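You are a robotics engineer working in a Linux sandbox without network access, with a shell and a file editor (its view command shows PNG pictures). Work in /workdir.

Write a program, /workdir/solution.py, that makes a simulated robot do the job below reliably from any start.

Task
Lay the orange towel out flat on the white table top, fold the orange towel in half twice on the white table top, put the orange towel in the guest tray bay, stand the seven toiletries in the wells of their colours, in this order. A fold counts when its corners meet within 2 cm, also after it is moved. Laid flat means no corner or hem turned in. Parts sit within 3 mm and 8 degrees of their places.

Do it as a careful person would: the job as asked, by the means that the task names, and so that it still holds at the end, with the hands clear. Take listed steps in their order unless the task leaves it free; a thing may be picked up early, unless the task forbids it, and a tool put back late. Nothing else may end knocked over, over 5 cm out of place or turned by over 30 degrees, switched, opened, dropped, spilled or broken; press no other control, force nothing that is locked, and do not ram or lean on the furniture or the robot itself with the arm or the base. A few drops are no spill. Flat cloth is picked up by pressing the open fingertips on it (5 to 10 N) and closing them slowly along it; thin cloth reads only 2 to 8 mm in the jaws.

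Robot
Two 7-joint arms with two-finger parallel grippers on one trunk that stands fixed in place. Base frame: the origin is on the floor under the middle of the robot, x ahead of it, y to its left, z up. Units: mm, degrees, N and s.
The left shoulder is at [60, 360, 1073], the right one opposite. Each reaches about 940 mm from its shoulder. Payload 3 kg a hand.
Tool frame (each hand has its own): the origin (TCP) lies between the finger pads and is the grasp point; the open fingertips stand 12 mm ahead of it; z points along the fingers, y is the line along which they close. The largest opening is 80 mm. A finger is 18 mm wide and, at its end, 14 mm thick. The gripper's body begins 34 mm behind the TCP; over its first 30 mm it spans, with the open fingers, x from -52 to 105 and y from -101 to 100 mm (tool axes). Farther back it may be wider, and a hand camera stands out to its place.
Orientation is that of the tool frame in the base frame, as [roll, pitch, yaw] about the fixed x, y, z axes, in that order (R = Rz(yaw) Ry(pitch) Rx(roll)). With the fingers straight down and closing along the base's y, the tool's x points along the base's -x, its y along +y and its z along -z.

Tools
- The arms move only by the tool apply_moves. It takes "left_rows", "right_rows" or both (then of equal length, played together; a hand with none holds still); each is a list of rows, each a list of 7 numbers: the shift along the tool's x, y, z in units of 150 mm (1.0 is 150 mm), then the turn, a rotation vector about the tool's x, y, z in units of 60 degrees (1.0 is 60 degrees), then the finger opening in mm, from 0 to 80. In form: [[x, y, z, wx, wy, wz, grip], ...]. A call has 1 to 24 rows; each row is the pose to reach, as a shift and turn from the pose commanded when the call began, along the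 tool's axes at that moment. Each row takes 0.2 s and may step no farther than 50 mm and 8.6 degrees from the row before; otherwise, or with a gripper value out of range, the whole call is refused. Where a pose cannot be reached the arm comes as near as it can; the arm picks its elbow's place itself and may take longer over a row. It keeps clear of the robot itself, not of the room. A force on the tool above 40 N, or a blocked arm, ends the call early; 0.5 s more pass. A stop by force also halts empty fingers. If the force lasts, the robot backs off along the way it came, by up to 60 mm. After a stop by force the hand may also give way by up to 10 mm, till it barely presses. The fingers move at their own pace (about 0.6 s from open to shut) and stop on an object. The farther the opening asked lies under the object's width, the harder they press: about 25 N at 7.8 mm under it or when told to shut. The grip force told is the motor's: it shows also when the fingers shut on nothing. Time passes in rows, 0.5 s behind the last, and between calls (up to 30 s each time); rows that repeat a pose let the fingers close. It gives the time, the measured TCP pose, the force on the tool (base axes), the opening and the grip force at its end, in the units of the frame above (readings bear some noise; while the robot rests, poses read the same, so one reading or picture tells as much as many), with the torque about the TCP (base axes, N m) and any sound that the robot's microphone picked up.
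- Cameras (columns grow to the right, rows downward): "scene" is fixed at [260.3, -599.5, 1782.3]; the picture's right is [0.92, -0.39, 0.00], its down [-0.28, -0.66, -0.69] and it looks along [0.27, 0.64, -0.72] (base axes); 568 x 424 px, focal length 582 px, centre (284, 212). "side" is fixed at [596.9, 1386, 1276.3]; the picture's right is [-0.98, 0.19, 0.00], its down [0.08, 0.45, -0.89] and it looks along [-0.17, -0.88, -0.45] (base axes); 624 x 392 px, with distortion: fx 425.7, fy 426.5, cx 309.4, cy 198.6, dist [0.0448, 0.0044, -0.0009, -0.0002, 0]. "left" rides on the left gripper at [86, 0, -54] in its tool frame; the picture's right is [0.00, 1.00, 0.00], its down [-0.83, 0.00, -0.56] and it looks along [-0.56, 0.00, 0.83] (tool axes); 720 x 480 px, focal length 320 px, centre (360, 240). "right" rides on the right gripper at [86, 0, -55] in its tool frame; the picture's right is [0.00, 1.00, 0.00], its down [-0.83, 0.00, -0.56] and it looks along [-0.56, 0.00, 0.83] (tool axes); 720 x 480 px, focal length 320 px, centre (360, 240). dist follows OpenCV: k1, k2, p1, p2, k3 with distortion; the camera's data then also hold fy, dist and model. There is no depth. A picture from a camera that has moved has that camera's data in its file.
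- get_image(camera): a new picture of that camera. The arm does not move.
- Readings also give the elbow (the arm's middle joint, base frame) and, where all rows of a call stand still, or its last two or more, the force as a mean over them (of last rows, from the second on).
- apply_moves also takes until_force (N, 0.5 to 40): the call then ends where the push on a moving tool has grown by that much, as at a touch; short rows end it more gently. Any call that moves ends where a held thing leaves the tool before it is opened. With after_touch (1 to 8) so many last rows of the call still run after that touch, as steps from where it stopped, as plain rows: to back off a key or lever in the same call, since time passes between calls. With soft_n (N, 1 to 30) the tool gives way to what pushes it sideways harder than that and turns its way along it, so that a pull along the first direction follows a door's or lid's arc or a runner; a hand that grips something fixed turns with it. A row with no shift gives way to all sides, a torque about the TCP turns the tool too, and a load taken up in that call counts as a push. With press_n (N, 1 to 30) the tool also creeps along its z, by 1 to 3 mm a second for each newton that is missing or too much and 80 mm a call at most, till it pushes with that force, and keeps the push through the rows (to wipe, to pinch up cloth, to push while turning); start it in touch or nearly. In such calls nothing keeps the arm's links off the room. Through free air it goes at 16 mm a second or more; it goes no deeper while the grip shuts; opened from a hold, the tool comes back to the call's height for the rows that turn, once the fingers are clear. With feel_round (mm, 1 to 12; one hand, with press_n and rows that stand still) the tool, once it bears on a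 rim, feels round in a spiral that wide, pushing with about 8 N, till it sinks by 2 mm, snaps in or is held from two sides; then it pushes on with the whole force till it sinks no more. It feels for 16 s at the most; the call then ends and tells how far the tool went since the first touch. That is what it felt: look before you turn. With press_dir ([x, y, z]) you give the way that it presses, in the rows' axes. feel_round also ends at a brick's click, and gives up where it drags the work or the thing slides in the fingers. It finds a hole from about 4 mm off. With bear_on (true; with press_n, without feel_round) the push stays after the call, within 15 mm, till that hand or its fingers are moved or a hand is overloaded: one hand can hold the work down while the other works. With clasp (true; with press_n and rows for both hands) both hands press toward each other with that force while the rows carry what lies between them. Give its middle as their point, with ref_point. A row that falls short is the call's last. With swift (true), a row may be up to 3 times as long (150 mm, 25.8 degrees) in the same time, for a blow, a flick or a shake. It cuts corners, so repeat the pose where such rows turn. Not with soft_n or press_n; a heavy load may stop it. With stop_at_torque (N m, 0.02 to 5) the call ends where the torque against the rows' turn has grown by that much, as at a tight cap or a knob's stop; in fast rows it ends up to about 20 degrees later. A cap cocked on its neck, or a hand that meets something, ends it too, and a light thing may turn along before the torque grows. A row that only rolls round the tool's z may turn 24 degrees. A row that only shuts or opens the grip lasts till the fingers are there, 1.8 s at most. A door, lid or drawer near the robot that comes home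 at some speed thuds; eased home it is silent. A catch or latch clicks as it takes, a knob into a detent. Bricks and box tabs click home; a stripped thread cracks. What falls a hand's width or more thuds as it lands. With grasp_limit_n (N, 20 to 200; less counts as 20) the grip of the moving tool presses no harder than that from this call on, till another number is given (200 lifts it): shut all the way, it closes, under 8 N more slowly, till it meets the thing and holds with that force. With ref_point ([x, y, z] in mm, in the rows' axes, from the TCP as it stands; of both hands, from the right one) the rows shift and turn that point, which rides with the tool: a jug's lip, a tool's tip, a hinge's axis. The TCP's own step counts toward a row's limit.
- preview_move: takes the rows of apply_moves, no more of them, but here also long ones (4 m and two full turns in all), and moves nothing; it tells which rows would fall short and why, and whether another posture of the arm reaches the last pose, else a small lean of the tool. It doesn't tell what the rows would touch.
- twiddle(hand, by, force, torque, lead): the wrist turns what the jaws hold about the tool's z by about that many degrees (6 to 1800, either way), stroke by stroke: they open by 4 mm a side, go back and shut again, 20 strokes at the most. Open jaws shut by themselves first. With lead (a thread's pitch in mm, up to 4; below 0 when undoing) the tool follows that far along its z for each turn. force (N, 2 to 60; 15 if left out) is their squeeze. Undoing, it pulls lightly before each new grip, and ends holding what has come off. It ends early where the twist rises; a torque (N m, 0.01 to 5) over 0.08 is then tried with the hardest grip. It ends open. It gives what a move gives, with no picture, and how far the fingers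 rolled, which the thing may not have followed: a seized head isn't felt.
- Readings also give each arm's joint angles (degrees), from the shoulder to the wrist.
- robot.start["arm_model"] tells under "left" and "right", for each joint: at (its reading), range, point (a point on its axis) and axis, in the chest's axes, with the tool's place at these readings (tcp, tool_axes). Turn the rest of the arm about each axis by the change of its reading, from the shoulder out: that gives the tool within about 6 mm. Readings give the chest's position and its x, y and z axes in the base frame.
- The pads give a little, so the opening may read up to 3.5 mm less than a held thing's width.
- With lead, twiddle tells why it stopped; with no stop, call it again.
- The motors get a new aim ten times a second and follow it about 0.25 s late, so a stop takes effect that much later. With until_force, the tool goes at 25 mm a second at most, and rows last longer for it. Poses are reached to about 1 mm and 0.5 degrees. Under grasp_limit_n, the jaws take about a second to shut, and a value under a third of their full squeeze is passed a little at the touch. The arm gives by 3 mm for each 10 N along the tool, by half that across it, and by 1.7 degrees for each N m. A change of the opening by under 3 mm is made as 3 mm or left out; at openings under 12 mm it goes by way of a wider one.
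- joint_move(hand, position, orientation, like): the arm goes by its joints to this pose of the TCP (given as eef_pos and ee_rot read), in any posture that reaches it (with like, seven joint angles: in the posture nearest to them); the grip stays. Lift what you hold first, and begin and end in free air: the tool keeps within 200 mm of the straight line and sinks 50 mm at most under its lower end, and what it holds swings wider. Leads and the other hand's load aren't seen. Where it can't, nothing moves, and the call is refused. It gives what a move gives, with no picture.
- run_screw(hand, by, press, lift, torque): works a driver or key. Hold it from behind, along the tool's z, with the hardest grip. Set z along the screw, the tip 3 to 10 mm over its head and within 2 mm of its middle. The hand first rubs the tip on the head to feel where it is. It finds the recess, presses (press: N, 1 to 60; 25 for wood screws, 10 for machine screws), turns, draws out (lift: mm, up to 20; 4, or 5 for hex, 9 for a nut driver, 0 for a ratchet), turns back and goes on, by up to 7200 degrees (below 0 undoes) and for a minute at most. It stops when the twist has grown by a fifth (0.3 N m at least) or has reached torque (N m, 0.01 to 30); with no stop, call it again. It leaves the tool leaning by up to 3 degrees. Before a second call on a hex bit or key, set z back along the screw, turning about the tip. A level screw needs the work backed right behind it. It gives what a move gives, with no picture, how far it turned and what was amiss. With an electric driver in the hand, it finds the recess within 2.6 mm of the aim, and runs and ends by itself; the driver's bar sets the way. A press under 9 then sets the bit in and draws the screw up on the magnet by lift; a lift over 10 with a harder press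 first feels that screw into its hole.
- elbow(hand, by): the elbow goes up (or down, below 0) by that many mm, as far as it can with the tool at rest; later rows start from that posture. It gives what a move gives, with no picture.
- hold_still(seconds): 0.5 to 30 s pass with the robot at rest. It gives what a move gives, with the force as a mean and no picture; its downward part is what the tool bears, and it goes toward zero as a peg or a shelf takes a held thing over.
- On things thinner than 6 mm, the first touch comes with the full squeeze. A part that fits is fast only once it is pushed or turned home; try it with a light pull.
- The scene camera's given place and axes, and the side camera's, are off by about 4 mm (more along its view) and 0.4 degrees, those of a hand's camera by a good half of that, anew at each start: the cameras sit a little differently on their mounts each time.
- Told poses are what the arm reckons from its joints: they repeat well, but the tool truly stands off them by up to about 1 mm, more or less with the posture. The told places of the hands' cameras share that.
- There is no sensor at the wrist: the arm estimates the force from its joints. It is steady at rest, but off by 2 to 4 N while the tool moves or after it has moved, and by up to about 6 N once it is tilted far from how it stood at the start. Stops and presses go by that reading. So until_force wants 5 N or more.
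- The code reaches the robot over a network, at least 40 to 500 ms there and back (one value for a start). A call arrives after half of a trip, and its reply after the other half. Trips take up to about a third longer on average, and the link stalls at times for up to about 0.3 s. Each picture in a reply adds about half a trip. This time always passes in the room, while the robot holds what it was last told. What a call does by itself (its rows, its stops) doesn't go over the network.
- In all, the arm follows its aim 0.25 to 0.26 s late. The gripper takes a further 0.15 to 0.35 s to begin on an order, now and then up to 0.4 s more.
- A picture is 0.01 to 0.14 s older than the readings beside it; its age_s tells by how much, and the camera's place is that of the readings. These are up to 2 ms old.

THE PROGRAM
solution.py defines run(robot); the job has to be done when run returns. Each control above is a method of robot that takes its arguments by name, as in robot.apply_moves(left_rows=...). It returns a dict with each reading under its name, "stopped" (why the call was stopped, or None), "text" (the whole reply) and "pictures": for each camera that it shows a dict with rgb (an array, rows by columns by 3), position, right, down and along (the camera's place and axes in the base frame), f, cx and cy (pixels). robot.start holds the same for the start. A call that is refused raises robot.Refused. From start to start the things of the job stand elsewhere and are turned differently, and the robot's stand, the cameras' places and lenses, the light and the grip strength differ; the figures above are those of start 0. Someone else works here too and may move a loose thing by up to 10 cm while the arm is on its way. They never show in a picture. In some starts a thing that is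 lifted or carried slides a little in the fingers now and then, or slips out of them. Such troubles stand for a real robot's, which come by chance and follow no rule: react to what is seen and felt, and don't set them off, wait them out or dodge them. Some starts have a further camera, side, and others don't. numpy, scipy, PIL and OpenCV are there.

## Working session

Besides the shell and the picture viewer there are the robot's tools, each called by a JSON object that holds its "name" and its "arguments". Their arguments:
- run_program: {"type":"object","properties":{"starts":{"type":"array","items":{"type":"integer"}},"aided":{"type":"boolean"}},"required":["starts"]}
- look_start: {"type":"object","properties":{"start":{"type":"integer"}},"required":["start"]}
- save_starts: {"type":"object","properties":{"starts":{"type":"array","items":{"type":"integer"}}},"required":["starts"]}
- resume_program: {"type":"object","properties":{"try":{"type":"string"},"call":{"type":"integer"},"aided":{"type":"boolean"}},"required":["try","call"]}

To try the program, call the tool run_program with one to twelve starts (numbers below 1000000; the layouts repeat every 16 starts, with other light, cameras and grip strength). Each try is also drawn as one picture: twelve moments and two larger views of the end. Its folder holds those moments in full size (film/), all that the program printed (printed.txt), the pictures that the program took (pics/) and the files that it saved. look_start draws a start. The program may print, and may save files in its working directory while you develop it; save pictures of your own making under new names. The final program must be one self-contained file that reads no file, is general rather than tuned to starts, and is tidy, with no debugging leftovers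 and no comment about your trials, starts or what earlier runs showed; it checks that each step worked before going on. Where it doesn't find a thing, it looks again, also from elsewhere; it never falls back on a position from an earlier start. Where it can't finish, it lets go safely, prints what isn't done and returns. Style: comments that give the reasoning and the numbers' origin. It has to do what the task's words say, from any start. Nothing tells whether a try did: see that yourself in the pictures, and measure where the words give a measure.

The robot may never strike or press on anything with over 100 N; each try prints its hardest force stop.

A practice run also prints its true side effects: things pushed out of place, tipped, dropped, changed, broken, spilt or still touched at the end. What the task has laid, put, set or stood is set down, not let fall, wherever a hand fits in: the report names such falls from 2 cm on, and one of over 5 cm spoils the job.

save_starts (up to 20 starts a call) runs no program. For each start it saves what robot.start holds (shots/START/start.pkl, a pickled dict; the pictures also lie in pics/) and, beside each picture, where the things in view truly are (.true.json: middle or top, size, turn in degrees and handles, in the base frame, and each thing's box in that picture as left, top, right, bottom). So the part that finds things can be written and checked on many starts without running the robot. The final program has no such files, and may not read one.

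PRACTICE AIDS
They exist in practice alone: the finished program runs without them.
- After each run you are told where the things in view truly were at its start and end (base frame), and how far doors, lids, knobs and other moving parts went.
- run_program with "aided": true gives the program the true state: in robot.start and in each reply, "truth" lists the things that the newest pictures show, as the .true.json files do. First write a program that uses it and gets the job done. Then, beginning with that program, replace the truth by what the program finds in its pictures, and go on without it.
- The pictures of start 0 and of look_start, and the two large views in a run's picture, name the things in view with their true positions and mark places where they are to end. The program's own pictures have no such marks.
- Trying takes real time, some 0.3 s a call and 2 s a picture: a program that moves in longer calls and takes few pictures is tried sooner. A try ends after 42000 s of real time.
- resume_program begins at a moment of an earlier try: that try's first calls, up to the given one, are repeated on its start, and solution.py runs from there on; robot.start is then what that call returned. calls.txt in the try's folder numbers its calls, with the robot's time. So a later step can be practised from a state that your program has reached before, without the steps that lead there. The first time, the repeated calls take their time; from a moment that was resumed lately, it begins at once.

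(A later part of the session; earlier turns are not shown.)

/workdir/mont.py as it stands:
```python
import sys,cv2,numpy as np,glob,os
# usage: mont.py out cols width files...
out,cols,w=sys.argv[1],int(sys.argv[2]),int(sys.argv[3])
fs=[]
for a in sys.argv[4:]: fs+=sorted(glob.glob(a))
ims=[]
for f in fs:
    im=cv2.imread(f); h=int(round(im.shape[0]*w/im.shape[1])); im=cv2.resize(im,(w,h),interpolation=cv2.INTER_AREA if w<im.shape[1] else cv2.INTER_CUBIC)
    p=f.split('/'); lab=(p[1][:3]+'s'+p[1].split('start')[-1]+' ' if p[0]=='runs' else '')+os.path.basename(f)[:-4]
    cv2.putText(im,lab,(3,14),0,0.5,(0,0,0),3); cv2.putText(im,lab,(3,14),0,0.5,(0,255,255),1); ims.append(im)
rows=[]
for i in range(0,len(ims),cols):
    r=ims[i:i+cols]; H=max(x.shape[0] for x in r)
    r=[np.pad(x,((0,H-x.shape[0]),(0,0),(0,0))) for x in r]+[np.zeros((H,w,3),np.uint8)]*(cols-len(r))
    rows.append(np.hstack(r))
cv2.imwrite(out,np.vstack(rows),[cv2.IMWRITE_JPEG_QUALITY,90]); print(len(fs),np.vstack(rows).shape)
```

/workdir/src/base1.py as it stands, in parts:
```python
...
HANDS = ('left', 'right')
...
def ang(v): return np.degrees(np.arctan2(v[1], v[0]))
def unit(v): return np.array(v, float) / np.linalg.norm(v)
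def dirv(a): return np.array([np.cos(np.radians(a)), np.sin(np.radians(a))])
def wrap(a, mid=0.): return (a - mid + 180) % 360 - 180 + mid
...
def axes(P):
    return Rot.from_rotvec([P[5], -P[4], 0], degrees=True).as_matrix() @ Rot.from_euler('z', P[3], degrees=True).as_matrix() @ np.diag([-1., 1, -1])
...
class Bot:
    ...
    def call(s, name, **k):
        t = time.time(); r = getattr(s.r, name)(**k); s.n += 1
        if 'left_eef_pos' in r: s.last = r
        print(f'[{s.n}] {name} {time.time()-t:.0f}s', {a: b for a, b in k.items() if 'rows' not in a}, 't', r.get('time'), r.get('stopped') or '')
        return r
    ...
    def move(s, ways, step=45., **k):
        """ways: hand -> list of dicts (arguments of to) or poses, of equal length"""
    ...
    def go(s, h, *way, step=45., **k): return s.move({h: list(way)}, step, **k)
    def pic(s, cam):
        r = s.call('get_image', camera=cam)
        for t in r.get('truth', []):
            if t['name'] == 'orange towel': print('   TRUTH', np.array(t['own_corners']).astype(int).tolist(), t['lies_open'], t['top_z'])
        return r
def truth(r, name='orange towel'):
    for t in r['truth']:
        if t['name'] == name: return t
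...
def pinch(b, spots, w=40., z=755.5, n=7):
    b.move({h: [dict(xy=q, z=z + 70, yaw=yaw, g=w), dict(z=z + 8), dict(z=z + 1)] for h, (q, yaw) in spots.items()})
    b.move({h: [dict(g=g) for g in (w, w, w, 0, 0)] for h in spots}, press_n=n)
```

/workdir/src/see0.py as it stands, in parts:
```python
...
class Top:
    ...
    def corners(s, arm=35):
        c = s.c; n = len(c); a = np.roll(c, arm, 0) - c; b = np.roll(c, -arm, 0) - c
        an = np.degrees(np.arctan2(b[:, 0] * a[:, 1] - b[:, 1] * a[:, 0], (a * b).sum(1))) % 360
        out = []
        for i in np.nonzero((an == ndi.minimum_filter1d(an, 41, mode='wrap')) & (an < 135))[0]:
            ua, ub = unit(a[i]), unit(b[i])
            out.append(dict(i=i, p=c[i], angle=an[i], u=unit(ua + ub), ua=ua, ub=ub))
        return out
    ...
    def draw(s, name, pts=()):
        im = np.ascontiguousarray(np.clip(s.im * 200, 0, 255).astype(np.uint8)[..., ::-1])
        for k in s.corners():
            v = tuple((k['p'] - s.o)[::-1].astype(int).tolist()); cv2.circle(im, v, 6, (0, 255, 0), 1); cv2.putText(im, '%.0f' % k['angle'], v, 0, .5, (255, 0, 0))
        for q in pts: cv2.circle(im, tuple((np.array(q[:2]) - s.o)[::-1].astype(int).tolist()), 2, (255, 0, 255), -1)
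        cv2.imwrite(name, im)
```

View /workdir/v/m.jpg

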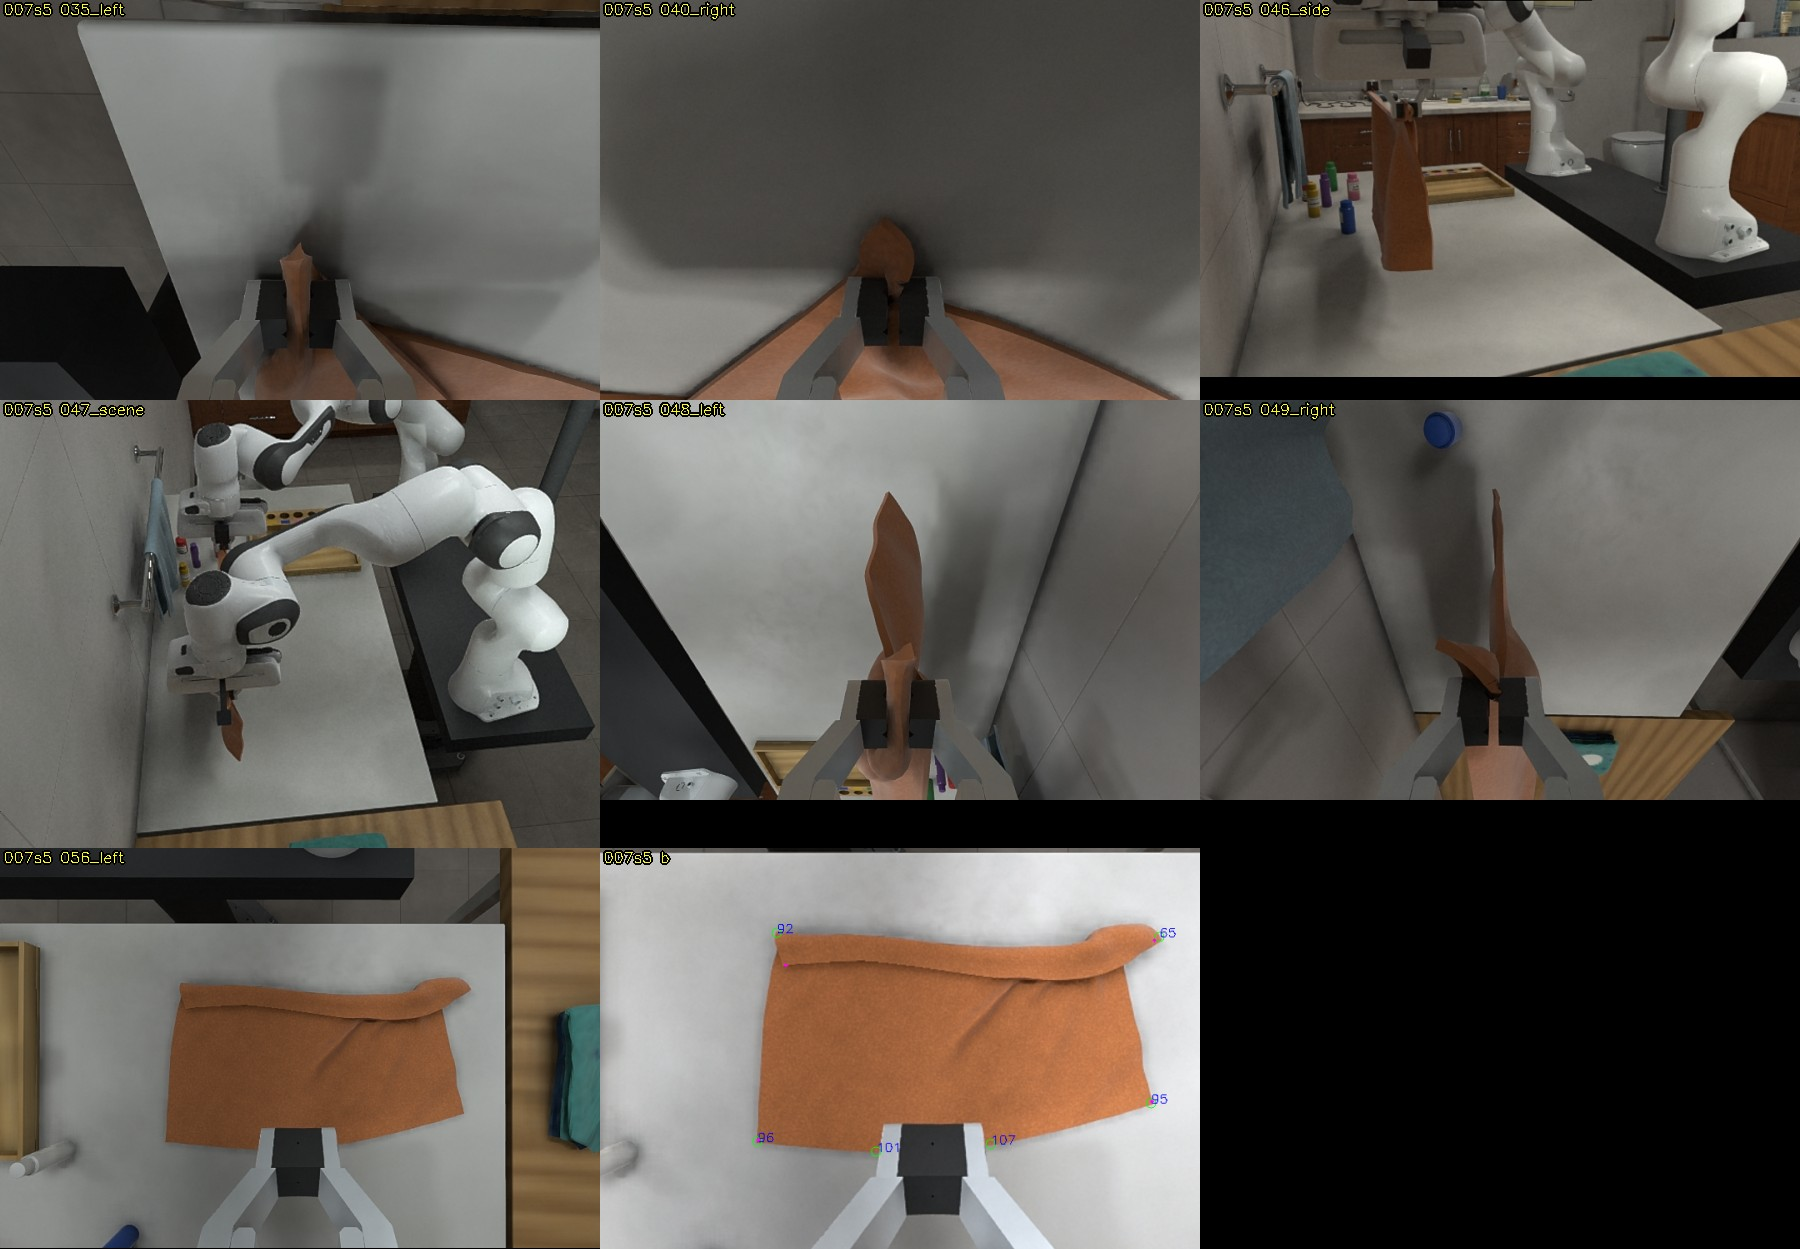

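```bash
cd /workdir; cat src/base1.py src/see0.py > solution.py; cat >> solution.py <<'E'

def run(robot):
    b = Bot(robot)
    tx, ty = 565, 40
    b.go('left', dict(xy=(590, 330), z=900, yaw=-90, lean=(0, -35), g=80), dict(z=815, lean=(0, -35)))
    for name, dx, dy, yaw, w in (('a', -3, 25, 90, 50), ('b', -12, 25, 90, 50), ('a2', 3, 25, 90, 40), ('c', -10, 35, 0, 40), ('c2', -10, 20, 0, 50), ('d', -18, 18, 135, 30)):
        k = np.array(truth(b.pic('left'))['own_corners'][0][:2], float)
        print('VARIANT', name)
        q = k + [dx, dy]
        pinch(b, {'right': (q, yaw)}, w=w)
        b.go('right', dict(z=800)); b.pic('left'); b.pic('right')
        b.go('right', dict(z=758), dict(g=w), dict(g=w), dict(z=810))
    b.pic('left')
E
```

```text
(no output)
```

{"name": "resume_program", "arguments": {"try": "007_start5", "call": 41, "aided": true}}

```text
start 5: the program ran to its end; ended at 157 s after 44 calls; force stops 1, the hardest at 58 N; side effects: none; picture: runs/008_start5/film.png
truly, at the start (base frame, mm): orange towel middle [497.0, 103.0, 764.0], its own corners [[428.0, 78.0, 743.0], [514.0, -4.0, 743.0], [567.0, 233.0, 743.0], [391.0, 96.0, 743.0]], 24% lying open; white table top top [565.0, 40.0, 740.0], turned -90.0 degrees; guest tray bay top [440.0, -218.0, 746.0], turned -90.0 degrees; green shampoo miniature middle [753.0, -338.0, 782.0], turned -30.0 degrees; yellow conditioner miniature middle [803.0, -104.0, 782.0], turned -153.0 degrees; blue shower gel miniature middle [732.0, 40.0, 777.0], turned 66.0 degrees; pink body lotion miniature middle [702.0, -223.0, 777.0], turned -153.0 degrees; purple bath foam miniature middle [773.0, -182.0, 785.0], turned -51.0 degrees; white hand wash miniature middle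 [596.0, -59.0, 779.0], turned -47.0 degrees; red face cream pot middle [818.0, -257.0, 765.0], turned 159.0 degrees; bamboo guest tray middle [440.0, -250.0, 753.0], turned -90.0 degrees; hand towel middle [832.0, -6.0, 965.0], its own corners [[837.0, -146.0, 828.0], [844.0, 135.0, 835.0], [824.0, 127.0, 853.0], [824.0, -144.0, 859.0]], 8% lying open
truly, at the end (base frame, mm): orange towel middle [480.0, 308.0, 745.0], its own corners [[666.0, 108.0, 746.0], [466.0, 87.0, 749.0], [376.0, 538.0, 753.0], [570.0, 548.0, 743.0]], 78% lying open; white table top top [565.0, 40.0, 740.0], turned -90.0 degrees; guest tray bay top [440.0, -218.0, 746.0], turned -90.0 degrees; green shampoo miniature middle [753.0, -338.0, 782.0], turned -30.0 degrees; yellow conditioner miniature middle [803.0, -104.0, 782.0], turned -153.0 degrees; blue shower gel miniature middle [732.0, 40.0, 777.0], turned 66.0 degrees; pink body lotion miniature middle [702.0, -223.0, 777.0], turned -153.0 degrees; purple bath foam miniature middle [773.0, -182.0, 785.0], turned -51.0 degrees; white hand wash miniature middle [596.0, -59.0, 779.0], turned -47.0 degrees; red face cream pot middle [818.0, -257.0, 765.0], turned 159.0 degrees; hand towel middle [832.0, -6.0, 965.0], its own corners [[837.0, -146.0, 828.0], [844.0, 135.0, 835.0], [824.0, 127.0, 853.0], [824.0, -144.0, 859.0]], 8% lying open
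 772], [454, 95, 749], [367, 546, 752], [557, 559, 743]] 0.77 793.0
[29] apply_moves 4s {} t 132.6 stopped in row 2 (right hand): the force on the tool passed its limit at 58 N (the readings are from after the stop); the commanded pose is now the measured one
     right [640.4, 149.1, 755.7, -0.1, -0.2, -0.3] F [1.6, 0.0, 5.7] gap 36.5 0.0 [41, 68, 0, 57, 0, 55, 41]
[30] get_image 1s {'camera': 'left'} t None 
   TRUTH [[655, 129, 742], [452, 93, 749], [367, 546, 752], [557, 559, 743]] 0.78 761.0
VARIANT c2
[31] apply_moves 5s {} t 134.3 
     right [644.8, 148.7, 756.5, 0.0, -0.2, -0.0] F [0.2, -0.1, 1.4] gap 50.0 0.0 [41, 68, 0, 56, 0, 56, 41]
[32] apply_moves 12s {'press_n': 7} t 137.5 
     right [646.0, 150.0, 756.1, -0.1, -0.1, 0.0] F [0.3, 2.2, 8.1] gap 4.7 28.8 [41, 69, 0, 55, 0, 56, 41]
[33] apply_moves 4s {} t 138.5 
     right [644.3, 149.1, 795.1, 0.0, -0.2, -0.2] F [0.1, 0.9, 0.5] gap 4.5 29.0 [41, 64, 0, 59, 0, 58, 41]
[34] get_image 1s {'camera': 'left'} t None 
   TRUTH [[659, 144, 770], [459, 93, 749], [377, 538, 753], [570, 548, 743]] 0.75 802.0
[35] get_image 1s {'camera': 'right'} t None 
   TRUTH [[659, 144, 770], [459, 93, 749], [377, 538, 753], [570, 548, 743]] 0.75 802.0
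[36] apply_moves 7s {} t 140.9 
     right [645.1, 148.6, 804.9, 0.0, -0.0, -0.1] F [0.6, -1.1, 1.2] gap 49.7 0.0 [41, 62, 0, 60, 0, 58, 41]
[37] get_image 1s {'camera': 'left'} t None 
   TRUTH [[661, 114, 744], [456, 90, 749], [376, 538, 753], [570, 548, 743]] 0.78 762.0
VARIANT d
[38] apply_moves 5s {} t 145.9 
     right [642.2, 131.2, 755.3, 135.1, 0.0, -0.3] F [-2.3, -0.6, 7.5] gap 29.9 0.3 [27, 67, 20, 62, -24, 54, -85]
[39] apply_moves 12s {'press_n': 7} t 148.9 
     right [642.3, 131.5, 755.6, 135.3, 0.2, 0.2] F [0.9, -1.3, 6.3] gap 4.1 35.8 [27, 67, 21, 63, -24, 54, -85]
[40] apply_moves 3s {} t 149.9 
     right [641.5, 131.2, 796.0, 134.8, -0.4, -0.2] F [-1.2, 0.7, -0.1] gap 4.1 35.9 [26, 62, 22, 65, -23, 57, -85]
[41] get_image 1s {'camera': 'left'} t None 
   TRUTH [[665, 113, 788], [469, 89, 749], [376, 538, 753], [570, 548, 743]] 0.77 795.0
[42] get_image 1s {'camera': 'right'} t None 
   TRUTH [[665, 113, 788], [469, 89, 749], [376, 538, 753], [570, 548, 743]] 0.77 795.0
[43] apply_moves 19s {} t 156.7 
     right [641.7, 131.4, 806.0, 135.2, -0.2, -0.5] F [-0.2, 0.9, -2.4] gap 30.2 0.0 [26, 61, 22, 66, -23, 58, -85]
[44] get_image 1s {'camera': 'left'} t None 
   TRUTH [[666, 108, 746], [466, 87, 749], [376, 538, 753], [570, 548, 743]] 0.78 761.0
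```

```bash
cd /workdir; tail -3 runs/007_start5/calls.txt; grep -A9 VARIANT runs/008_start5/printed.txt | grep -v get_image | cut -c1-110; ls runs/008_start5/pics/*.png | tail -20
```

```text
39 89.5 s apply_moves
40 89.6 s get_image
41 90.8 s hold_still
VARIANT a
[3] apply_moves 3s {} t 98.5 
     right [582.4, 124.7, 758.2, 90.1, 0.1, 0.3] F [-1.4, -0.8, -0.4] gap 49.7 0.1 [32, 55, 14, 83, -16, 43, -
[4] apply_moves 16s {'press_n': 7} t 104.9 
     right [582.5, 125.2, 755.6, 90.1, 0.1, 0.3] F [-1.9, -0.5, 6.6] gap 3.2 10.9 [32, 55, 14, 83, -16, 43, -3
[5] apply_moves 3s {} t 105.8 
     right [582.2, 124.9, 796.1, 90.1, 0.0, -0.1] F [-0.7, -1.1, -0.4] gap 3.1 10.1 [31, 51, 14, 85, -15, 46, 
   TRUTH [[581, 100, 796], [394, 121, 749], [351, 570, 754], [549, 565, 743]] 0.75 796.0
--
VARIANT b
[10] apply_moves 2s {} t 109.7 
     right [581.0, 121.4, 755.4, 90.1, -0.0, 0.1] F [0.5, -1.8, 5.5] gap 49.5 0.1 [32, 55, 14, 84, -16, 43, -3
[11] apply_moves 7s {'press_n': 7} t 112.5 
     right [581.9, 121.7, 755.5, 90.0, 0.3, -0.1] F [-1.7, -0.2, 6.6] gap 3.8 36.0 [32, 55, 13, 84, -16, 43, -
[12] apply_moves 4s {} t 113.4 
     right [580.8, 121.0, 796.8, 89.9, -0.3, 0.0] F [1.1, 2.5, -0.6] gap 3.8 35.7 [31, 50, 15, 86, -15, 46, -3
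   TRUTH [[581, 97, 797], [420, 105, 749], [363, 562, 756], [556, 559, 743]] 0.74 803.0
--
VARIANT a2
[17] apply_moves 2s {} t 117.9 
     right [642.2, 133.6, 755.4, 90.0, -0.4, -0.1] F [0.2, -1.0, 5.8] gap 39.8 0.1 [32, 66, 14, 62, -15, 54, -
[18] apply_moves 6s {'press_n': 7} t 120.1 
     right [642.2, 134.7, 756.0, 90.0, -0.2, 0.2] F [-0.4, 0.6, 5.6] gap 2.0 35.9 [32, 66, 14, 62, -15, 54, -4
[19] apply_moves 3s {} t 121.1 stopped in row 1 (right hand): the held thing left the tool; the commanded pose
     right [641.7, 133.4, 795.4, 90.0, 0.1, -0.1] F [-0.3, -0.6, -0.3] gap 0.0 28.0 [31, 61, 14, 65, -15, 55, 
   TRUTH [[651, 115, 744], [442, 99, 749], [368, 554, 758], [556, 559, 743]] 0.79 764.0
--
VARIANT c
[24] apply_moves 4s {} t 127.2 
     right [641.2, 149.2, 757.3, 0.1, 0.1, 0.2] F [0.2, -1.3, 0.9] gap 40.0 0.2 [41, 67, 0, 58, 0, 54, 41]
[25] apply_moves 10s {'press_n': 7} t 130.2 
     right [641.6, 149.8, 755.7, -0.1, 0.0, 0.2] F [0.1, -1.0, 7.4] gap 3.8 35.6 [41, 68, 0, 57, 0, 55, 41]
[26] apply_moves 3s {} t 131.1 
     right [640.6, 149.9, 794.4, -0.1, -0.1, -0.2] F [-0.2, 0.9, 0.3] gap 3.8 36.3 [42, 63, 0, 60, 0, 57, 41]
   TRUTH [[656, 140, 772], [454, 95, 749], [367, 546, 752], [557, 559, 743]] 0.77 793.0
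--
VARIANT c2
[31] apply_moves 5s {} t 134.3 
     right [644.8, 148.7, 756.5, 0.0, -0.2, -0.0] F [0.2, -0.1, 1.4] gap 50.0 0.0 [41, 68, 0, 56, 0, 56, 41]
[32] apply_moves 12s {'press_n': 7} t 137.5 
     right [646.0, 150.0, 756.1, -0.1, -0.1, 0.0] F [0.3, 2.2, 8.1] gap 4.7 28.8 [41, 69, 0, 55, 0, 56, 41]
[33] apply_moves 4s {} t 138.5 
     right [644.3, 149.1, 795.1, 0.0, -0.2, -0.2] F [0.1, 0.9, 0.5] gap 4.5 29.0 [41, 64, 0, 59, 0, 58, 41]
   TRUTH [[659, 144, 770], [459, 93, 749], [377, 538, 753], [570, 548, 743]] 0.75 802.0
--
VARIANT d
[38] apply_moves 5s {} t 145.9 
     right [642.2, 131.2, 755.3, 135.1, 0.0, -0.3] F [-2.3, -0.6, 7.5] gap 29.9 0.3 [27, 67, 20, 62, -24, 54, 
[39] apply_moves 12s {'press_n': 7} t 148.9 
     right [642.3, 131.5, 755.6, 135.3, 0.2, 0.2] F [0.9, -1.3, 6.3] gap 4.1 35.8 [27, 67, 21, 63, -24, 54, -8
[40] apply_moves 3s {} t 149.9 
     right [641.5, 131.2, 796.0, 134.8, -0.4, -0.2] F [-1.2, 0.7, -0.1] gap 4.1 35.9 [26, 62, 22, 65, -23, 57,
   TRUTH [[665, 113, 788], [469, 89, 749], [376, 538, 753], [570, 548, 743]] 0.77 795.0
runs/008_start5/pics/061_left.png
runs/008_start5/pics/066_left.png
runs/008_start5/pics/067_right.png
runs/008_start5/pics/069_left.png
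runs/008_start5/pics/074_left.png
runs/008_start5/pics/075_right.png
runs/008_start5/pics/077_left.png
runs/008_start5/pics/082_left.png
runs/008_start5/pics/083_right.png
runs/008_start5/pics/085_left.png
runs/008_start5/pics/090_left.png
runs/008_start5/pics/091_right.png
runs/008_start5/pics/093_left.png
runs/008_start5/pics/098_left.png
runs/008_start5/pics/099_right.png
runs/008_start5/pics/101_left.png
runs/008_start5/pics/106_left.png
runs/008_start5/pics/107_right.png
runs/008_start5/pics/110_left.png
```

```bash
cd /workdir; python3 - <<'E'
import cv2,numpy as np
R='runs/008_start5/pics/'
rows=[]
for n,a,c in (('a',66,69),('b',74,77),('c',90,93),('c2',98,101),('d',106,110)):
    l=cv2.imread(R+f'{a:03d}_left.png')[190:350,240:480]; r=cv2.imread(R+f'{a+1:03d}_right.png')[200:480,220:500]; e=cv2.imread(R+f'{c:03d}_left.png')[190:350,240:480]
    ims=[cv2.resize(l,(360,240),interpolation=cv2.INTER_CUBIC),cv2.resize(r,(360,360),interpolation=cv2.INTER_CUBIC),cv2.resize(e,(360,240),interpolation=cv2.INTER_CUBIC)]
    im=np.vstack(ims); im=np.clip(im*1.5,0,255).astype(np.uint8); cv2.putText(im,n,(5,25),0,1,(0,255,255),2); rows.append(im)
cv2.imwrite('v/m.jpg',np.hstack(rows))
E
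```

```text
(no output)
```

View /workdir/v/m.jpg

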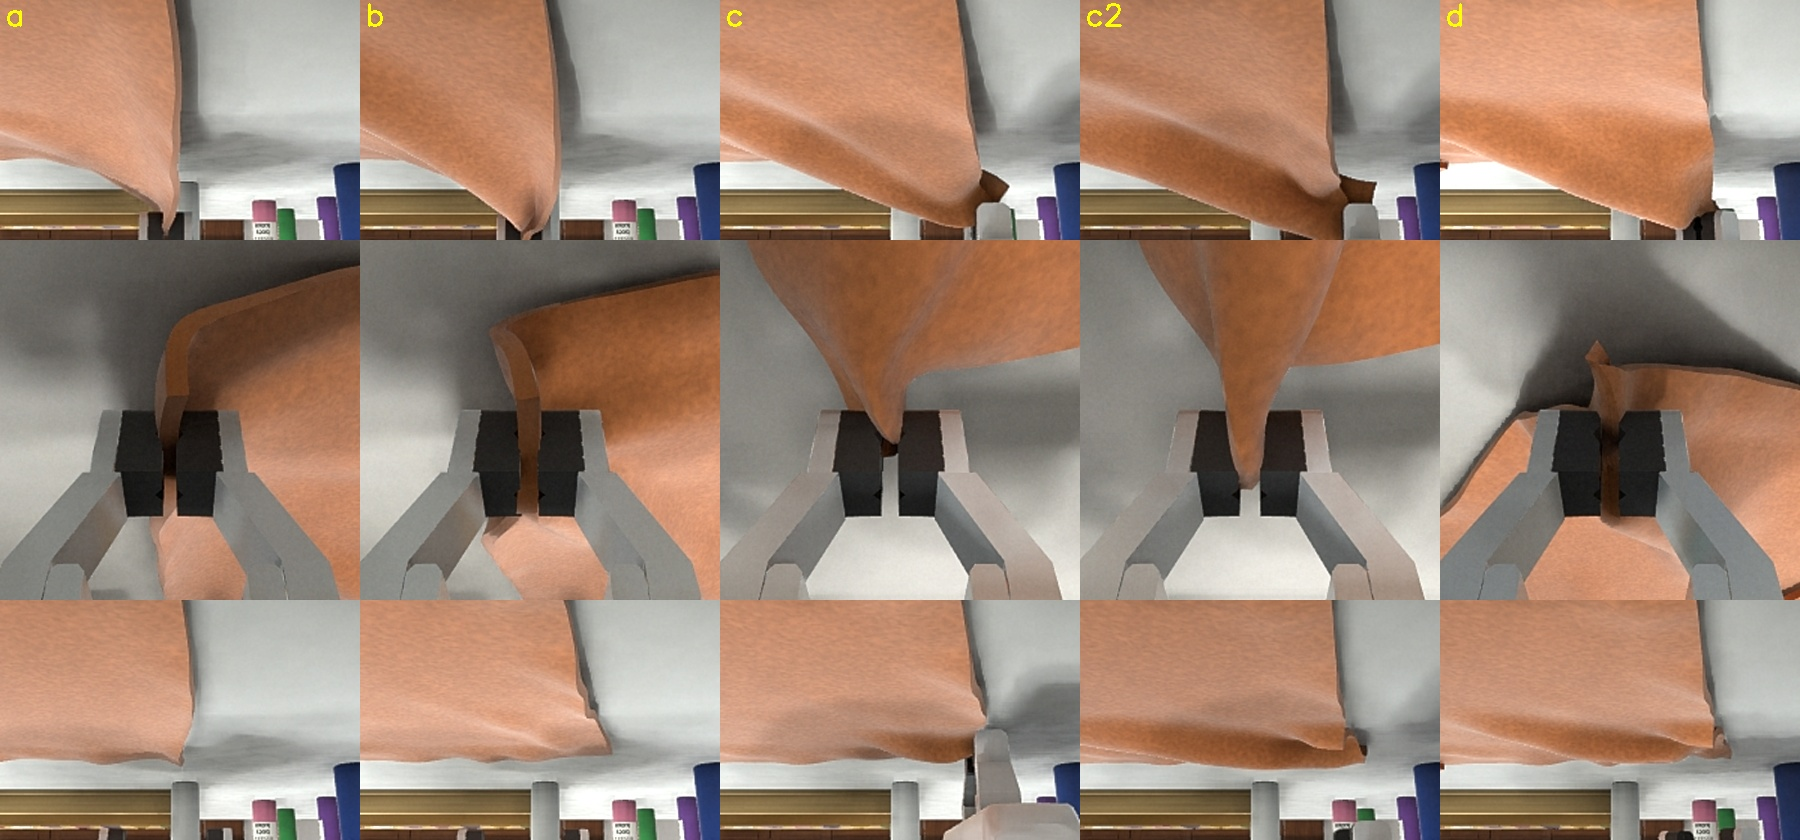

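```bash
cd /workdir; cat > src/exp2.py <<'E'

def hem(b, spots, w=50., z=755.5, n=7):
    b.move({h: [dict(z=max(b.P[h][2], z + 70)), dict(xy=q, z=z + 70, yaw=yaw, g=w), dict(z=z + 35), dict(z=z + 15), dict(z=z + 7), dict(z=z + 3), dict(z=z + 1)] for h, (q, yaw) in spots.items()})
    for h in spots: b.move({h: [dict(g=g) for g in (w, w, 0, 0)]}, press_n=n)
def look(b, h, x, y, H=400., yaw=0.):
    P = np.array([0, 0, 0, yaw, *(-34 * dirv(yaw)), 80]); P[:3] = np.array([x, y, 740 + H]) - axes(P) @ [86, 0, -54]
    b.go(h, dict(z=max(b.P[h][2], 850)), P)
    return b.pic(h)
def view(b, h, x, y, tx, ty, name, H=430):
    r = look(b, h, x, y, H)
    T = Top(r['pictures'][h], (tx - 330, tx + 150, ty - 430, ty + 588))
    T.truth = np.array(truth(r)['own_corners'])
    T.draw(name + '.png', T.truth)
    print(name, T.area, [(k['p'].round().tolist(), round(k['angle'])) for k in T.corners()])
    return T
def hem_spots(A, B, inward, side=22, inset=12):
    """A left corner, B right corner"""
    e = unit(A - B); n = np.array([e[1], -e[0]]); n = n if n @ inward > 0 else -n
    return {'left': (A - side * e + inset * n, wrap(ang(-e), -90)), 'right': (B + side * e + inset * n, wrap(ang(e), 90))}
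def park(b): b.go('right', dict(z=max(b.P['right'][2], 880)), dict(xy=(400, -100), z=1000, yaw=60))
E
cat src/base1.py src/see0.py src/exp2.py > solution.py; cat >> solution.py <<'E'

def run(robot):
    b = Bot(robot)
    tx, ty = 565, 40
    K = np.array(truth(b.pic('left'))['own_corners'], float)[:, :2]
    hem(b, hem_spots(K[3], K[0], np.array([-1, 0])))
    D = 430; Y = dict(left=ty + 310 + D / 2, right=ty + 310 - D / 2); S = dict(left=-1, right=1)
    def W(*pts): return {h: [dict(xy=(x, Y[h]), z=z, yaw=S[h] * 90) for x, z in pts] for h in HANDS}
    xn = 350
    b.move(W((480, 900), (xn - 10, 1060), (xn - 40, 1045)))
    b.pic('side')
    b.move(W((xn - 35, 1022), (xn + 10, 995), (xn + 245, 790), (xn + 270, 775)), step=30)
    b.move({h: [dict(g=25), dict(z=800), dict(z=860)] for h in HANDS})
    park(b)
    T = view(b, 'left', xn + 210, ty + 310, tx, ty, 'a')
    b.call('hold_still', seconds=.5)
E
```

```text
(no output)
```

{"name": "resume_program", "arguments": {"try": "007_start5", "call": 41, "aided": true}}

```text
start 5: the program ran to its end; ended at 122 s after 12 calls; force stops 0; side effects: none; picture: runs/009_start5/film.png
truly, at the start (base frame, mm): orange towel middle [497.0, 103.0, 764.0], its own corners [[428.0, 78.0, 743.0], [514.0, -4.0, 743.0], [567.0, 233.0, 743.0], [391.0, 96.0, 743.0]], 24% lying open; white table top top [565.0, 40.0, 740.0], turned -90.0 degrees; guest tray bay top [440.0, -218.0, 746.0], turned -90.0 degrees; green shampoo miniature middle [753.0, -338.0, 782.0], turned -30.0 degrees; yellow conditioner miniature middle [803.0, -104.0, 782.0], turned -153.0 degrees; blue shower gel miniature middle [732.0, 40.0, 777.0], turned 66.0 degrees; pink body lotion miniature middle [702.0, -223.0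, 777.0], turned -153.0 degrees; purple bath foam miniature middle [773.0, -182.0, 785.0], turned -51.0 degrees; white hand wash miniature middle [596.0, -59.0, 779.0], turned -47.0 degrees; red face cream pot middle [818.0, -257.0, 765.0], turned 159.0 degrees; bamboo guest tray middle [440.0, -250.0, 753.0], turned -90.0 degrees; hand towel middle [832.0, -6.0, 965.0], its own corners [[837.0, -146.0, 828.0], [844.0, 135.0, 835.0], [824.0, 127.0, 853.0], [824.0, -144.0, 859.0]], 8% lying open
truly, at the end (base frame, mm): orange towel middle [495.0, 350.0, 743.0], its own corners [[646.0, 115.0, 745.0], [353.0, 115.0, 743.0], [353.0, 592.0, 743.0], [649.0, 582.0, 743.0]], 99% lying open; white table top top [565.0, 40.0, 740.0], turned -90.0 degrees; guest tray bay top [440.0, -218.0, 746.0], turned -90.0 degrees; green shampoo miniature middle [753.0, -338.0, 782.0], turned -30.0 degrees; yellow conditioner miniature middle [803.0, -104.0, 782.0], turned -153.0 degrees; blue shower gel miniature middle [732.0, 40.0, 777.0], turned 66.0 degrees; pink body lotion miniature middle [702.0, -223.0, 777.0], turned -153.0 degrees; purple bath foam miniature middle [773.0, -182.0, 785.0], turned -51.0 degrees; white hand wash miniature middle [596.0, -59.0, 779.0], turned -47.0 degrees; red face cream pot middle [818.0, -257.0, 765.0], turned 159.0 degrees; bamboo guest tray middle [440.0, -250.0, 753.0], turned -90.0 degrees; hand towel middle [832.0, -6.0, 965.0], its own corners [[837.0, -146.0, 828.0], [844.0, 135.0, 835.0], [824.0, 127.0, 853.0], [824.0, -144.0, 859.0]], 8% lying open
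[1] get_image 1s {'camera': 'left'} t None 
   TRUTH [[584, 99, 745], [375, 132, 749], [345, 573, 756], [538, 570, 743]] 0.76 771.0
[2] apply_moves 6s {} t 96.1 
     left [529.0, 547.3, 757.4, -84.3, -0.0, -0.0] F [0.7, -1.0, 1.8] gap 50.0 0.1 [-22, 29, 0, 134, -1, 17, -106]
     right [571.4, 120.3, 757.7, 95.5, -0.1, 0.1] F [-1.0, 0.2, 0.3] gap 49.7 0.0 [32, 53, 14, 87, -16, 42, -43]
[3] apply_moves 20s {'press_n': 7} t 102.3 
     left [529.4, 547.5, 755.7, -84.3, 0.2, 0.1] F [-0.4, -2.5, 7.1] gap 7.0 5.9 [-22, 30, 0, 134, -1, 16, -105]
[4] apply_moves 12s {'press_n': 7} t 105.3 
     right [571.9, 121.3, 755.4, 95.5, 0.1, 0.4] F [-1.8, -1.2, 7.7] gap 4.7 36.0 [32, 54, 14, 86, -16, 41, -44]
[5] apply_moves 15s {} t 108.7 
     left [309.8, 565.3, 1042.6, -89.9, 0.1, -0.1] F [1.1, 0.4, 0.0] gap 4.1 36.4 [-33, -40, -6, 160, -4, 60, -126]
     right [308.9, 134.6, 1040.9, 90.3, 0.1, -0.5] F [-0.2, 0.3, -1.1] gap 4.7 36.1 [37, 3, 26, 119, -2, 58, -26]
[6] get_image 1s {'camera': 'side'} t None 
   TRUTH [[311, 117, 1032], [295, 119, 761], [291, 589, 763], [311, 584, 1030]] 0.14 1043.0
[7] apply_moves 17s {} t 112.8 
     left [619.7, 564.8, 771.6, -89.9, 0.1, -0.1] F [-0.1, -1.1, -0.5] gap 4.1 36.3 [-21, 36, 1, 116, -1, 28, -109]
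     right [619.2, 133.8, 771.4, 89.9, 0.2, -0.2] F [1.1, -0.4, 0.8] gap 4.7 35.8 [32, 60, 14, 72, -16, 50, -41]
[8] apply_moves 4s {} t 114.6 
     left [619.3, 565.3, 856.8, -89.9, 0.0, -0.1] F [1.1, -1.2, 0.4] gap 25.0 0.0 [-22, 26, 2, 117, -1, 37, -109]
     right [618.9, 134.0, 856.3, 89.9, 0.1, -0.2] F [1.5, -0.2, 0.3] gap 24.7 0.1 [31, 51, 15, 74, -14, 56, -41]
[9] apply_moves 2s {} t 117.2 
     right [398.7, -100.6, 996.9, 60.1, 0.1, -0.2] F [-0.9, 0.4, -1.0] gap 24.7 0.0 [21, -16, 16, 147, 5, 48, -27]
[10] apply_moves 2s {} t 120.6 
     left [600.6, 350.0, 1074.1, -0.1, -33.9, 0.2] F [0.0, 0.2, -0.8] gap 79.9 0.1 [4, 22, -3, 87, 1, 106, 0]
[11] get_image 0s {'camera': 'left'} t None 
   TRUTH [[646, 115, 745], [353, 115, 743], [353, 592, 743], [649, 582, 743]] 0.99 749.0
a 140402 [([355.0, 115.0], 96), ([649.0, 114.0], 93), ([651.0, 582.0], 91), ([357.0, 590.0], 96)]
[12] hold_still 1s {'seconds': 0.5} t 121.9
```

```bash
cd /workdir; head -12 runs/009_start5/printed.txt; tail -2 runs/009_start5/calls.txt; python3 mont.py v/m.jpg 2 800 $(ls runs/009_start5/pics/*side.png | tail -1) runs/009_start5/a.png
```

```text
[1] get_image 1s {'camera': 'left'} t None 
   TRUTH [[584, 99, 745], [375, 132, 749], [345, 573, 756], [538, 570, 743]] 0.76 771.0
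[2] apply_moves 6s {} t 96.1 
     left [529.0, 547.3, 757.4, -84.3, -0.0, -0.0] F [0.7, -1.0, 1.8] gap 50.0 0.1 [-22, 29, 0, 134, -1, 17, -106]
     right [571.4, 120.3, 757.7, 95.5, -0.1, 0.1] F [-1.0, 0.2, 0.3] gap 49.7 0.0 [32, 53, 14, 87, -16, 42, -43]
[3] apply_moves 20s {'press_n': 7} t 102.3 
     left [529.4, 547.5, 755.7, -84.3, 0.2, 0.1] F [-0.4, -2.5, 7.1] gap 7.0 5.9 [-22, 30, 0, 134, -1, 16, -105]
[4] apply_moves 12s {'press_n': 7} t 105.3 
     right [571.9, 121.3, 755.4, 95.5, 0.1, 0.4] F [-1.8, -1.2, 7.7] gap 4.7 36.0 [32, 54, 14, 86, -16, 41, -44]
[5] apply_moves 15s {} t 108.7 
     left [309.8, 565.3, 1042.6, -89.9, 0.1, -0.1] F [1.1, 0.4, 0.0] gap 4.1 36.4 [-33, -40, -6, 160, -4, 60, -126]
     right [308.9, 134.6, 1040.9, 90.3, 0.1, -0.5] F [-0.2, 0.3, -1.1] gap 4.7 36.1 [37, 3, 26, 119, -2, 58, -26]
52 120.7 s get_image
53 121.9 s hold_still
2 (503, 1600, 3)
```

View /workdir/v/m.jpg

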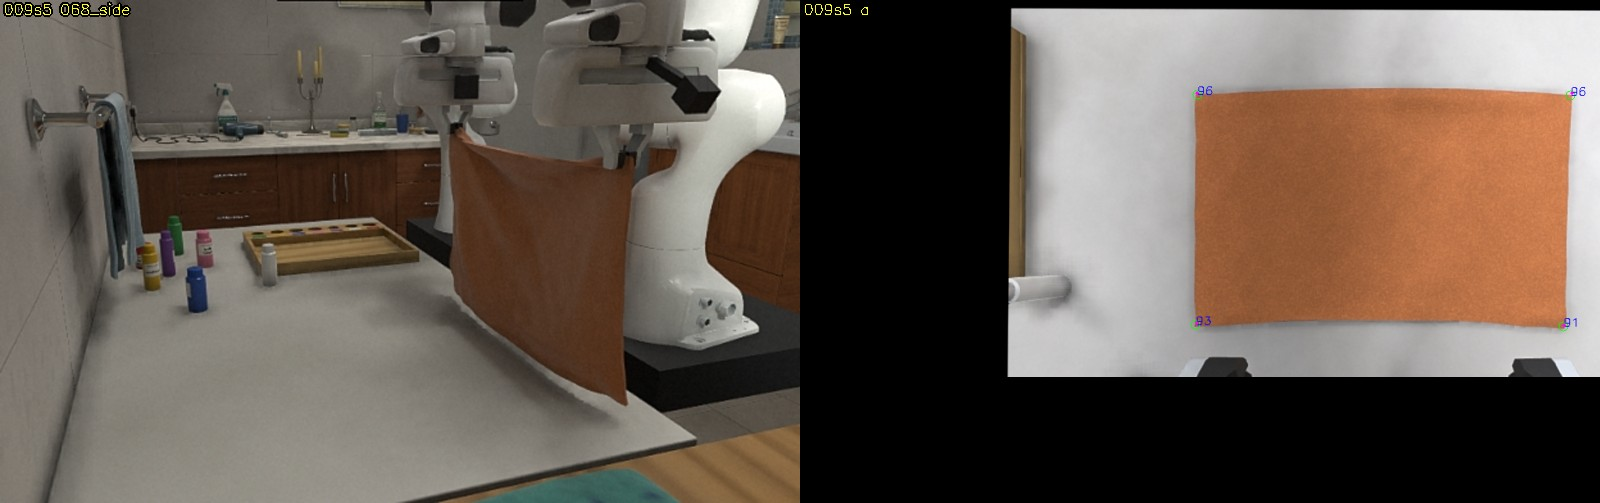

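```bash
cd /workdir; cat src/base1.py src/see0.py src/exp2.py > solution.py; cat >> solution.py <<'E'

def corners(b, h='left'): return np.array(truth(b.pic(h))['own_corners'], float)[:, :2]
def run(robot):
    b = Bot(robot)
    tx, ty = 565, 40
    K = corners(b)
    hem(b, hem_spots(K[2], K[1], np.array([1, 0])))
    K = corners(b)
    S = dict(left=-1, right=1); E = dict(left=K[3], right=K[0])
    def W(*pts): return {h: [dict(xy=(E[h][0] + x, E[h][1] + S[h] * 20), z=z, yaw=S[h] * 90) for x, z in pts] for h in HANDS}
    b.move(W((-270, 785), (-200, 850), (-140, 870)), step=30)
    K = corners(b); b.pic('right'); b.pic('side'); E = dict(left=K[3], right=K[0])
    b.move(W((-80, 835), (-35, 790), (-25, 778)), step=25)
    b.pic('left'); b.pic('right')
    b.move({h: [dict(g=25), dict(z=800), dict(z=860)] for h in HANDS})
    park(b)
    T = view(b, 'left', 620, ty + 310, tx, ty, 'a', H=380)
    b.call('hold_still', seconds=.5)
    # second fold
    K = T.truth[:, :2].astype(float)
    xs = T.c[T.c[:, 1] > K[3][1] - 30, 0]; xm = (xs.min() + xs.max()) / 2; print('xm', xm)
    hem(b, {'left': (np.array([xm, (K[2][1] + K[3][1]) / 2 - 14]), 0)}, w=56, z=759)
    K = corners(b)
    ye = (K[0][1] + K[1][1]) / 2; y0 = b.P['left'][1]
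    b.go('left', dict(xy=(xm, y0 - 20), z=790), dict(xy=(xm, y0 - 130), z=890), dict(xy=(xm, ye + 220), z=930), step=30)
    K = corners(b); b.pic('side'); ye = (K[0][1] + K[1][1]) / 2
    b.go('left', dict(xy=(xm, ye + 110), z=860), dict(xy=(xm, ye + 35), z=800), dict(xy=(xm, ye + 25), z=788), step=25)
    b.pic('left')
    b.go('left', dict(g=30), dict(z=810), dict(z=860))
    T = view(b, 'left', xm + 20, ye + 110, tx, ty, 'b', H=280)
    b.call('hold_still', seconds=.5)
E
```

```text
(no output)
```

{"name": "resume_program", "arguments": {"try": "009_start5", "call": 53, "aided": true}}

```text
start 5: the program ran to its end; ended at 167 s after 29 calls; force stops 0; side effects: none; picture: runs/010_start5/film.png
truly, at the start (base frame, mm): orange towel middle [497.0, 103.0, 764.0], its own corners [[428.0, 78.0, 743.0], [514.0, -4.0, 743.0], [567.0, 233.0, 743.0], [391.0, 96.0, 743.0]], 24% lying open; white table top top [565.0, 40.0, 740.0], turned -90.0 degrees; guest tray bay top [440.0, -218.0, 746.0], turned -90.0 degrees; green shampoo miniature middle [753.0, -338.0, 782.0], turned -30.0 degrees; yellow conditioner miniature middle [803.0, -104.0, 782.0], turned -153.0 degrees; blue shower gel miniature middle [732.0, 40.0, 777.0], turned 66.0 degrees; pink body lotion miniature middle [702.0, -223.0, 777.0], turned -153.0 degrees; purple bath foam miniature middle [773.0, -182.0, 785.0], turned -51.0 degrees; white hand wash miniature middle [596.0, -59.0, 779.0], turned -47.0 degrees; red face cream pot middle [818.0, -257.0, 765.0], turned 159.0 degrees; bamboo guest tray middle [440.0, -250.0, 753.0], turned -90.0 degrees; hand towel middle [832.0, -6.0, 965.0], its own corners [[837.0, -146.0, 828.0], [844.0, 135.0, 835.0],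 [824.0, 127.0, 853.0], [824.0, -144.0, 859.0]], 8% lying open
truly, at the end (base frame, mm): orange towel middle [556.0, 233.0, 752.0], its own corners [[628.0, 125.0, 743.0], [631.0, 125.0, 750.0], [625.0, 114.0, 754.0], [631.0, 122.0, 766.0]], 27% lying open; white table top top [565.0, 40.0, 740.0], turned -90.0 degrees; guest tray bay top [440.0, -218.0, 746.0], turned -90.0 degrees; green shampoo miniature middle [753.0, -338.0, 782.0], turned -30.0 degrees; yellow conditioner miniature middle [803.0, -104.0, 782.0], turned -153.0 degrees; blue shower gel miniature middle [732.0, 40.0, 777.0], turned 66.0 degrees; pink body lotion miniature middle [702.0, -223.0, 777.0], turned -153.0 degrees; purple bath foam miniature middle [773.0, -182.0, 785.0], turned -51.0 degrees; white hand wash miniature middle [596.0, -59.0, 779.0], turned -47.0 degrees; red face cream pot middle [818.0, -257.0, 765.0], turned 159.0 degrees; bamboo guest tray middle [440.0, -250.0, 753.0], turned -90.0 degrees; hand towel middle [832.0, -6.0, 965.0], its own corners [[837.0, -146.0, 828.0], [844.0, 135.0, 835.0], [824.0, 127.0, 853.0], [824.0, -144.0, 859.0]], 8% lying open
    left [605.2, 567.8, 857.7, -89.9, -0.1, -0.0] F [1.5, -0.7, -0.6] gap 24.8 0.0 [-2, 26, -19, 120, 14, 37, -120]
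     right [600.0, 130.7, 854.4, 89.8, -0.5, -0.2] F [-0.4, -0.8, -1.0] gap 25.4 0.0 [29, 49, 17, 80, -15, 55, -40]
[14] apply_moves 1s {} t 144.1 
     right [401.0, -99.3, 997.1, 59.7, -0.4, -0.1] F [-1.0, 0.7, 1.0] gap 25.4 0.0 [19, -15, 18, 146, 6, 49, -27]
[15] apply_moves 2s {} t 147.7 
     left [662.3, 349.9, 1023.5, 0.1, -34.3, 0.1] F [0.2, -1.3, 1.3] gap 79.9 0.0 [20, 40, -30, 70, 14, 109, -8]
[16] get_image 0s {'camera': 'left'} t None 
   TRUTH [[627, 111, 745], [629, 111, 757], [626, 578, 752], [630, 588, 743]] 0.52 761.0
a 74852 [([485.0, 100.0], 88), ([631.0, 103.0], 89), ([632.0, 588.0], 92), ([485.0, 593.0], 86)]
[17] hold_still 1s {'seconds': 0.5} t 149.0 
xm 558.000274493422
[18] apply_moves 4s {} t 153.0 
     left [557.7, 568.7, 759.0, 0.1, -0.1, -0.2] F [0.1, -0.5, 4.1] gap 55.8 0.0 [6, 36, -25, 125, 36, 26, -47]
[19] apply_moves 7s {'press_n': 7} t 155.4 
     left [559.0, 569.3, 758.4, 0.1, -0.3, -0.2] F [0.9, -0.9, 6.4] gap 8.8 34.4 [6, 37, -25, 124, 35, 26, -47]
[20] get_image 1s {'camera': 'left'} t None 
   TRUTH [[627, 130, 745], [628, 130, 757], [618, 588, 776], [620, 606, 743]] 0.5 776.0
[21] apply_moves 9s {} t 158.4 
     left [556.3, 348.4, 926.0, 0.1, 0.2, 0.2] F [-0.1, -0.9, -0.2] gap 8.1 32.5 [38, 5, -37, 138, 4, 38, -2]
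[22] get_image 1s {'camera': 'left'} t None 
   TRUTH [[627, 130, 745], [628, 130, 757], [621, 361, 939], [602, 394, 903]] 0.3 939.0
[23] get_image 1s {'camera': 'side'} t None 
   TRUTH [[627, 130, 745], [628, 130, 757], [621, 361, 938], [605, 392, 903]] 0.3 938.0
[24] apply_moves 10s {} t 161.5 
     left [557.3, 154.5, 783.1, 0.1, 0.2, 0.3] F [0.0, -0.7, 0.8] gap 8.1 32.6 [45, 31, -20, 128, 24, 25, 6]
[25] get_image 1s {'camera': 'left'} t None 
   TRUTH [[628, 125, 744], [631, 125, 754], [623, 156, 796], [618, 190, 772]] 0.26 799.0
[26] apply_moves 5s {} t 163.5 
     left [556.8, 155.0, 855.3, 0.1, 0.2, 0.2] F [0.8, -0.8, -1.5] gap 30.1 0.0 [51, 21, -28, 130, 17, 33, 10]
[27] apply_moves 1s {} t 165.3 
     left [617.4, 238.6, 923.4, 0.0, -33.9, -0.0] F [0.8, -1.8, 0.3] gap 79.9 0.0 [31, 37, -26, 89, 18, 92, 0]
[28] get_image 1s {'camera': 'left'} t None 
   TRUTH [[628, 125, 743], [631, 125, 750], [625, 114, 754], [631, 122, 766]] 0.27 783.0
b 40322 [([480.0, 102.0], 87), ([637.0, 113.0], 101), ([635.0, 363.0], 91), ([478.0, 343.0], 111)]
[29] hold_still 1s {'seconds': 0.5} t 166.6
```

```bash
cd /workdir; grep -v '^     [lr]' runs/010_start5/printed.txt | head -24; tail -2 runs/010_start5/calls.txt; python3 mont.py v/m.jpg 3 600 $(ls runs/010_start5/pics/*.png | tail -11)
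```

```text
[1] get_image 0s {'camera': 'left'} t None 
   TRUTH [[646, 115, 745], [353, 115, 743], [353, 592, 743], [649, 582, 743]] 0.99 749.0
[2] apply_moves 6s {} t 127.1 
[3] apply_moves 12s {'press_n': 7} t 130.1 
[4] apply_moves 9s {'press_n': 7} t 132.3 
[5] get_image 1s {'camera': 'left'} t None 
   TRUTH [[628, 112, 746], [365, 117, 744], [365, 584, 753], [630, 590, 743]] 0.97 758.0
[6] apply_moves 10s {} t 135.6 
[7] get_image 1s {'camera': 'left'} t None 
   TRUTH [[625, 111, 747], [487, 111, 854], [490, 584, 864], [630, 588, 743]] 0.59 869.0
[8] get_image 1s {'camera': 'right'} t None 
   TRUTH [[625, 111, 747], [487, 111, 854], [490, 584, 864], [630, 588, 743]] 0.59 869.0
[9] get_image 1s {'camera': 'side'} t None 
   TRUTH [[625, 111, 747], [487, 111, 854], [490, 584, 864], [630, 588, 743]] 0.59 869.0
[10] apply_moves 9s {} t 138.9 
[11] get_image 1s {'camera': 'left'} t None 
   TRUTH [[626, 111, 747], [598, 110, 761], [604, 582, 772], [630, 588, 743]] 0.52 776.0
[12] get_image 1s {'camera': 'right'} t None 
   TRUTH [[626, 111, 747], [598, 110, 761], [604, 582, 772], [630, 588, 743]] 0.52 776.0
[13] apply_moves 7s {} t 141.7 
[14] apply_moves 1s {} t 144.1 
[15] apply_moves 2s {} t 147.7 
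[16] get_image 0s {'camera': 'left'} t None 
   TRUTH [[627, 111, 745], [629, 111, 757], [626, 578, 752], [630, 588, 743]] 0.52 761.0
81 165.4 s get_image
82 166.6 s hold_still
11 (1600, 1800, 3)
```

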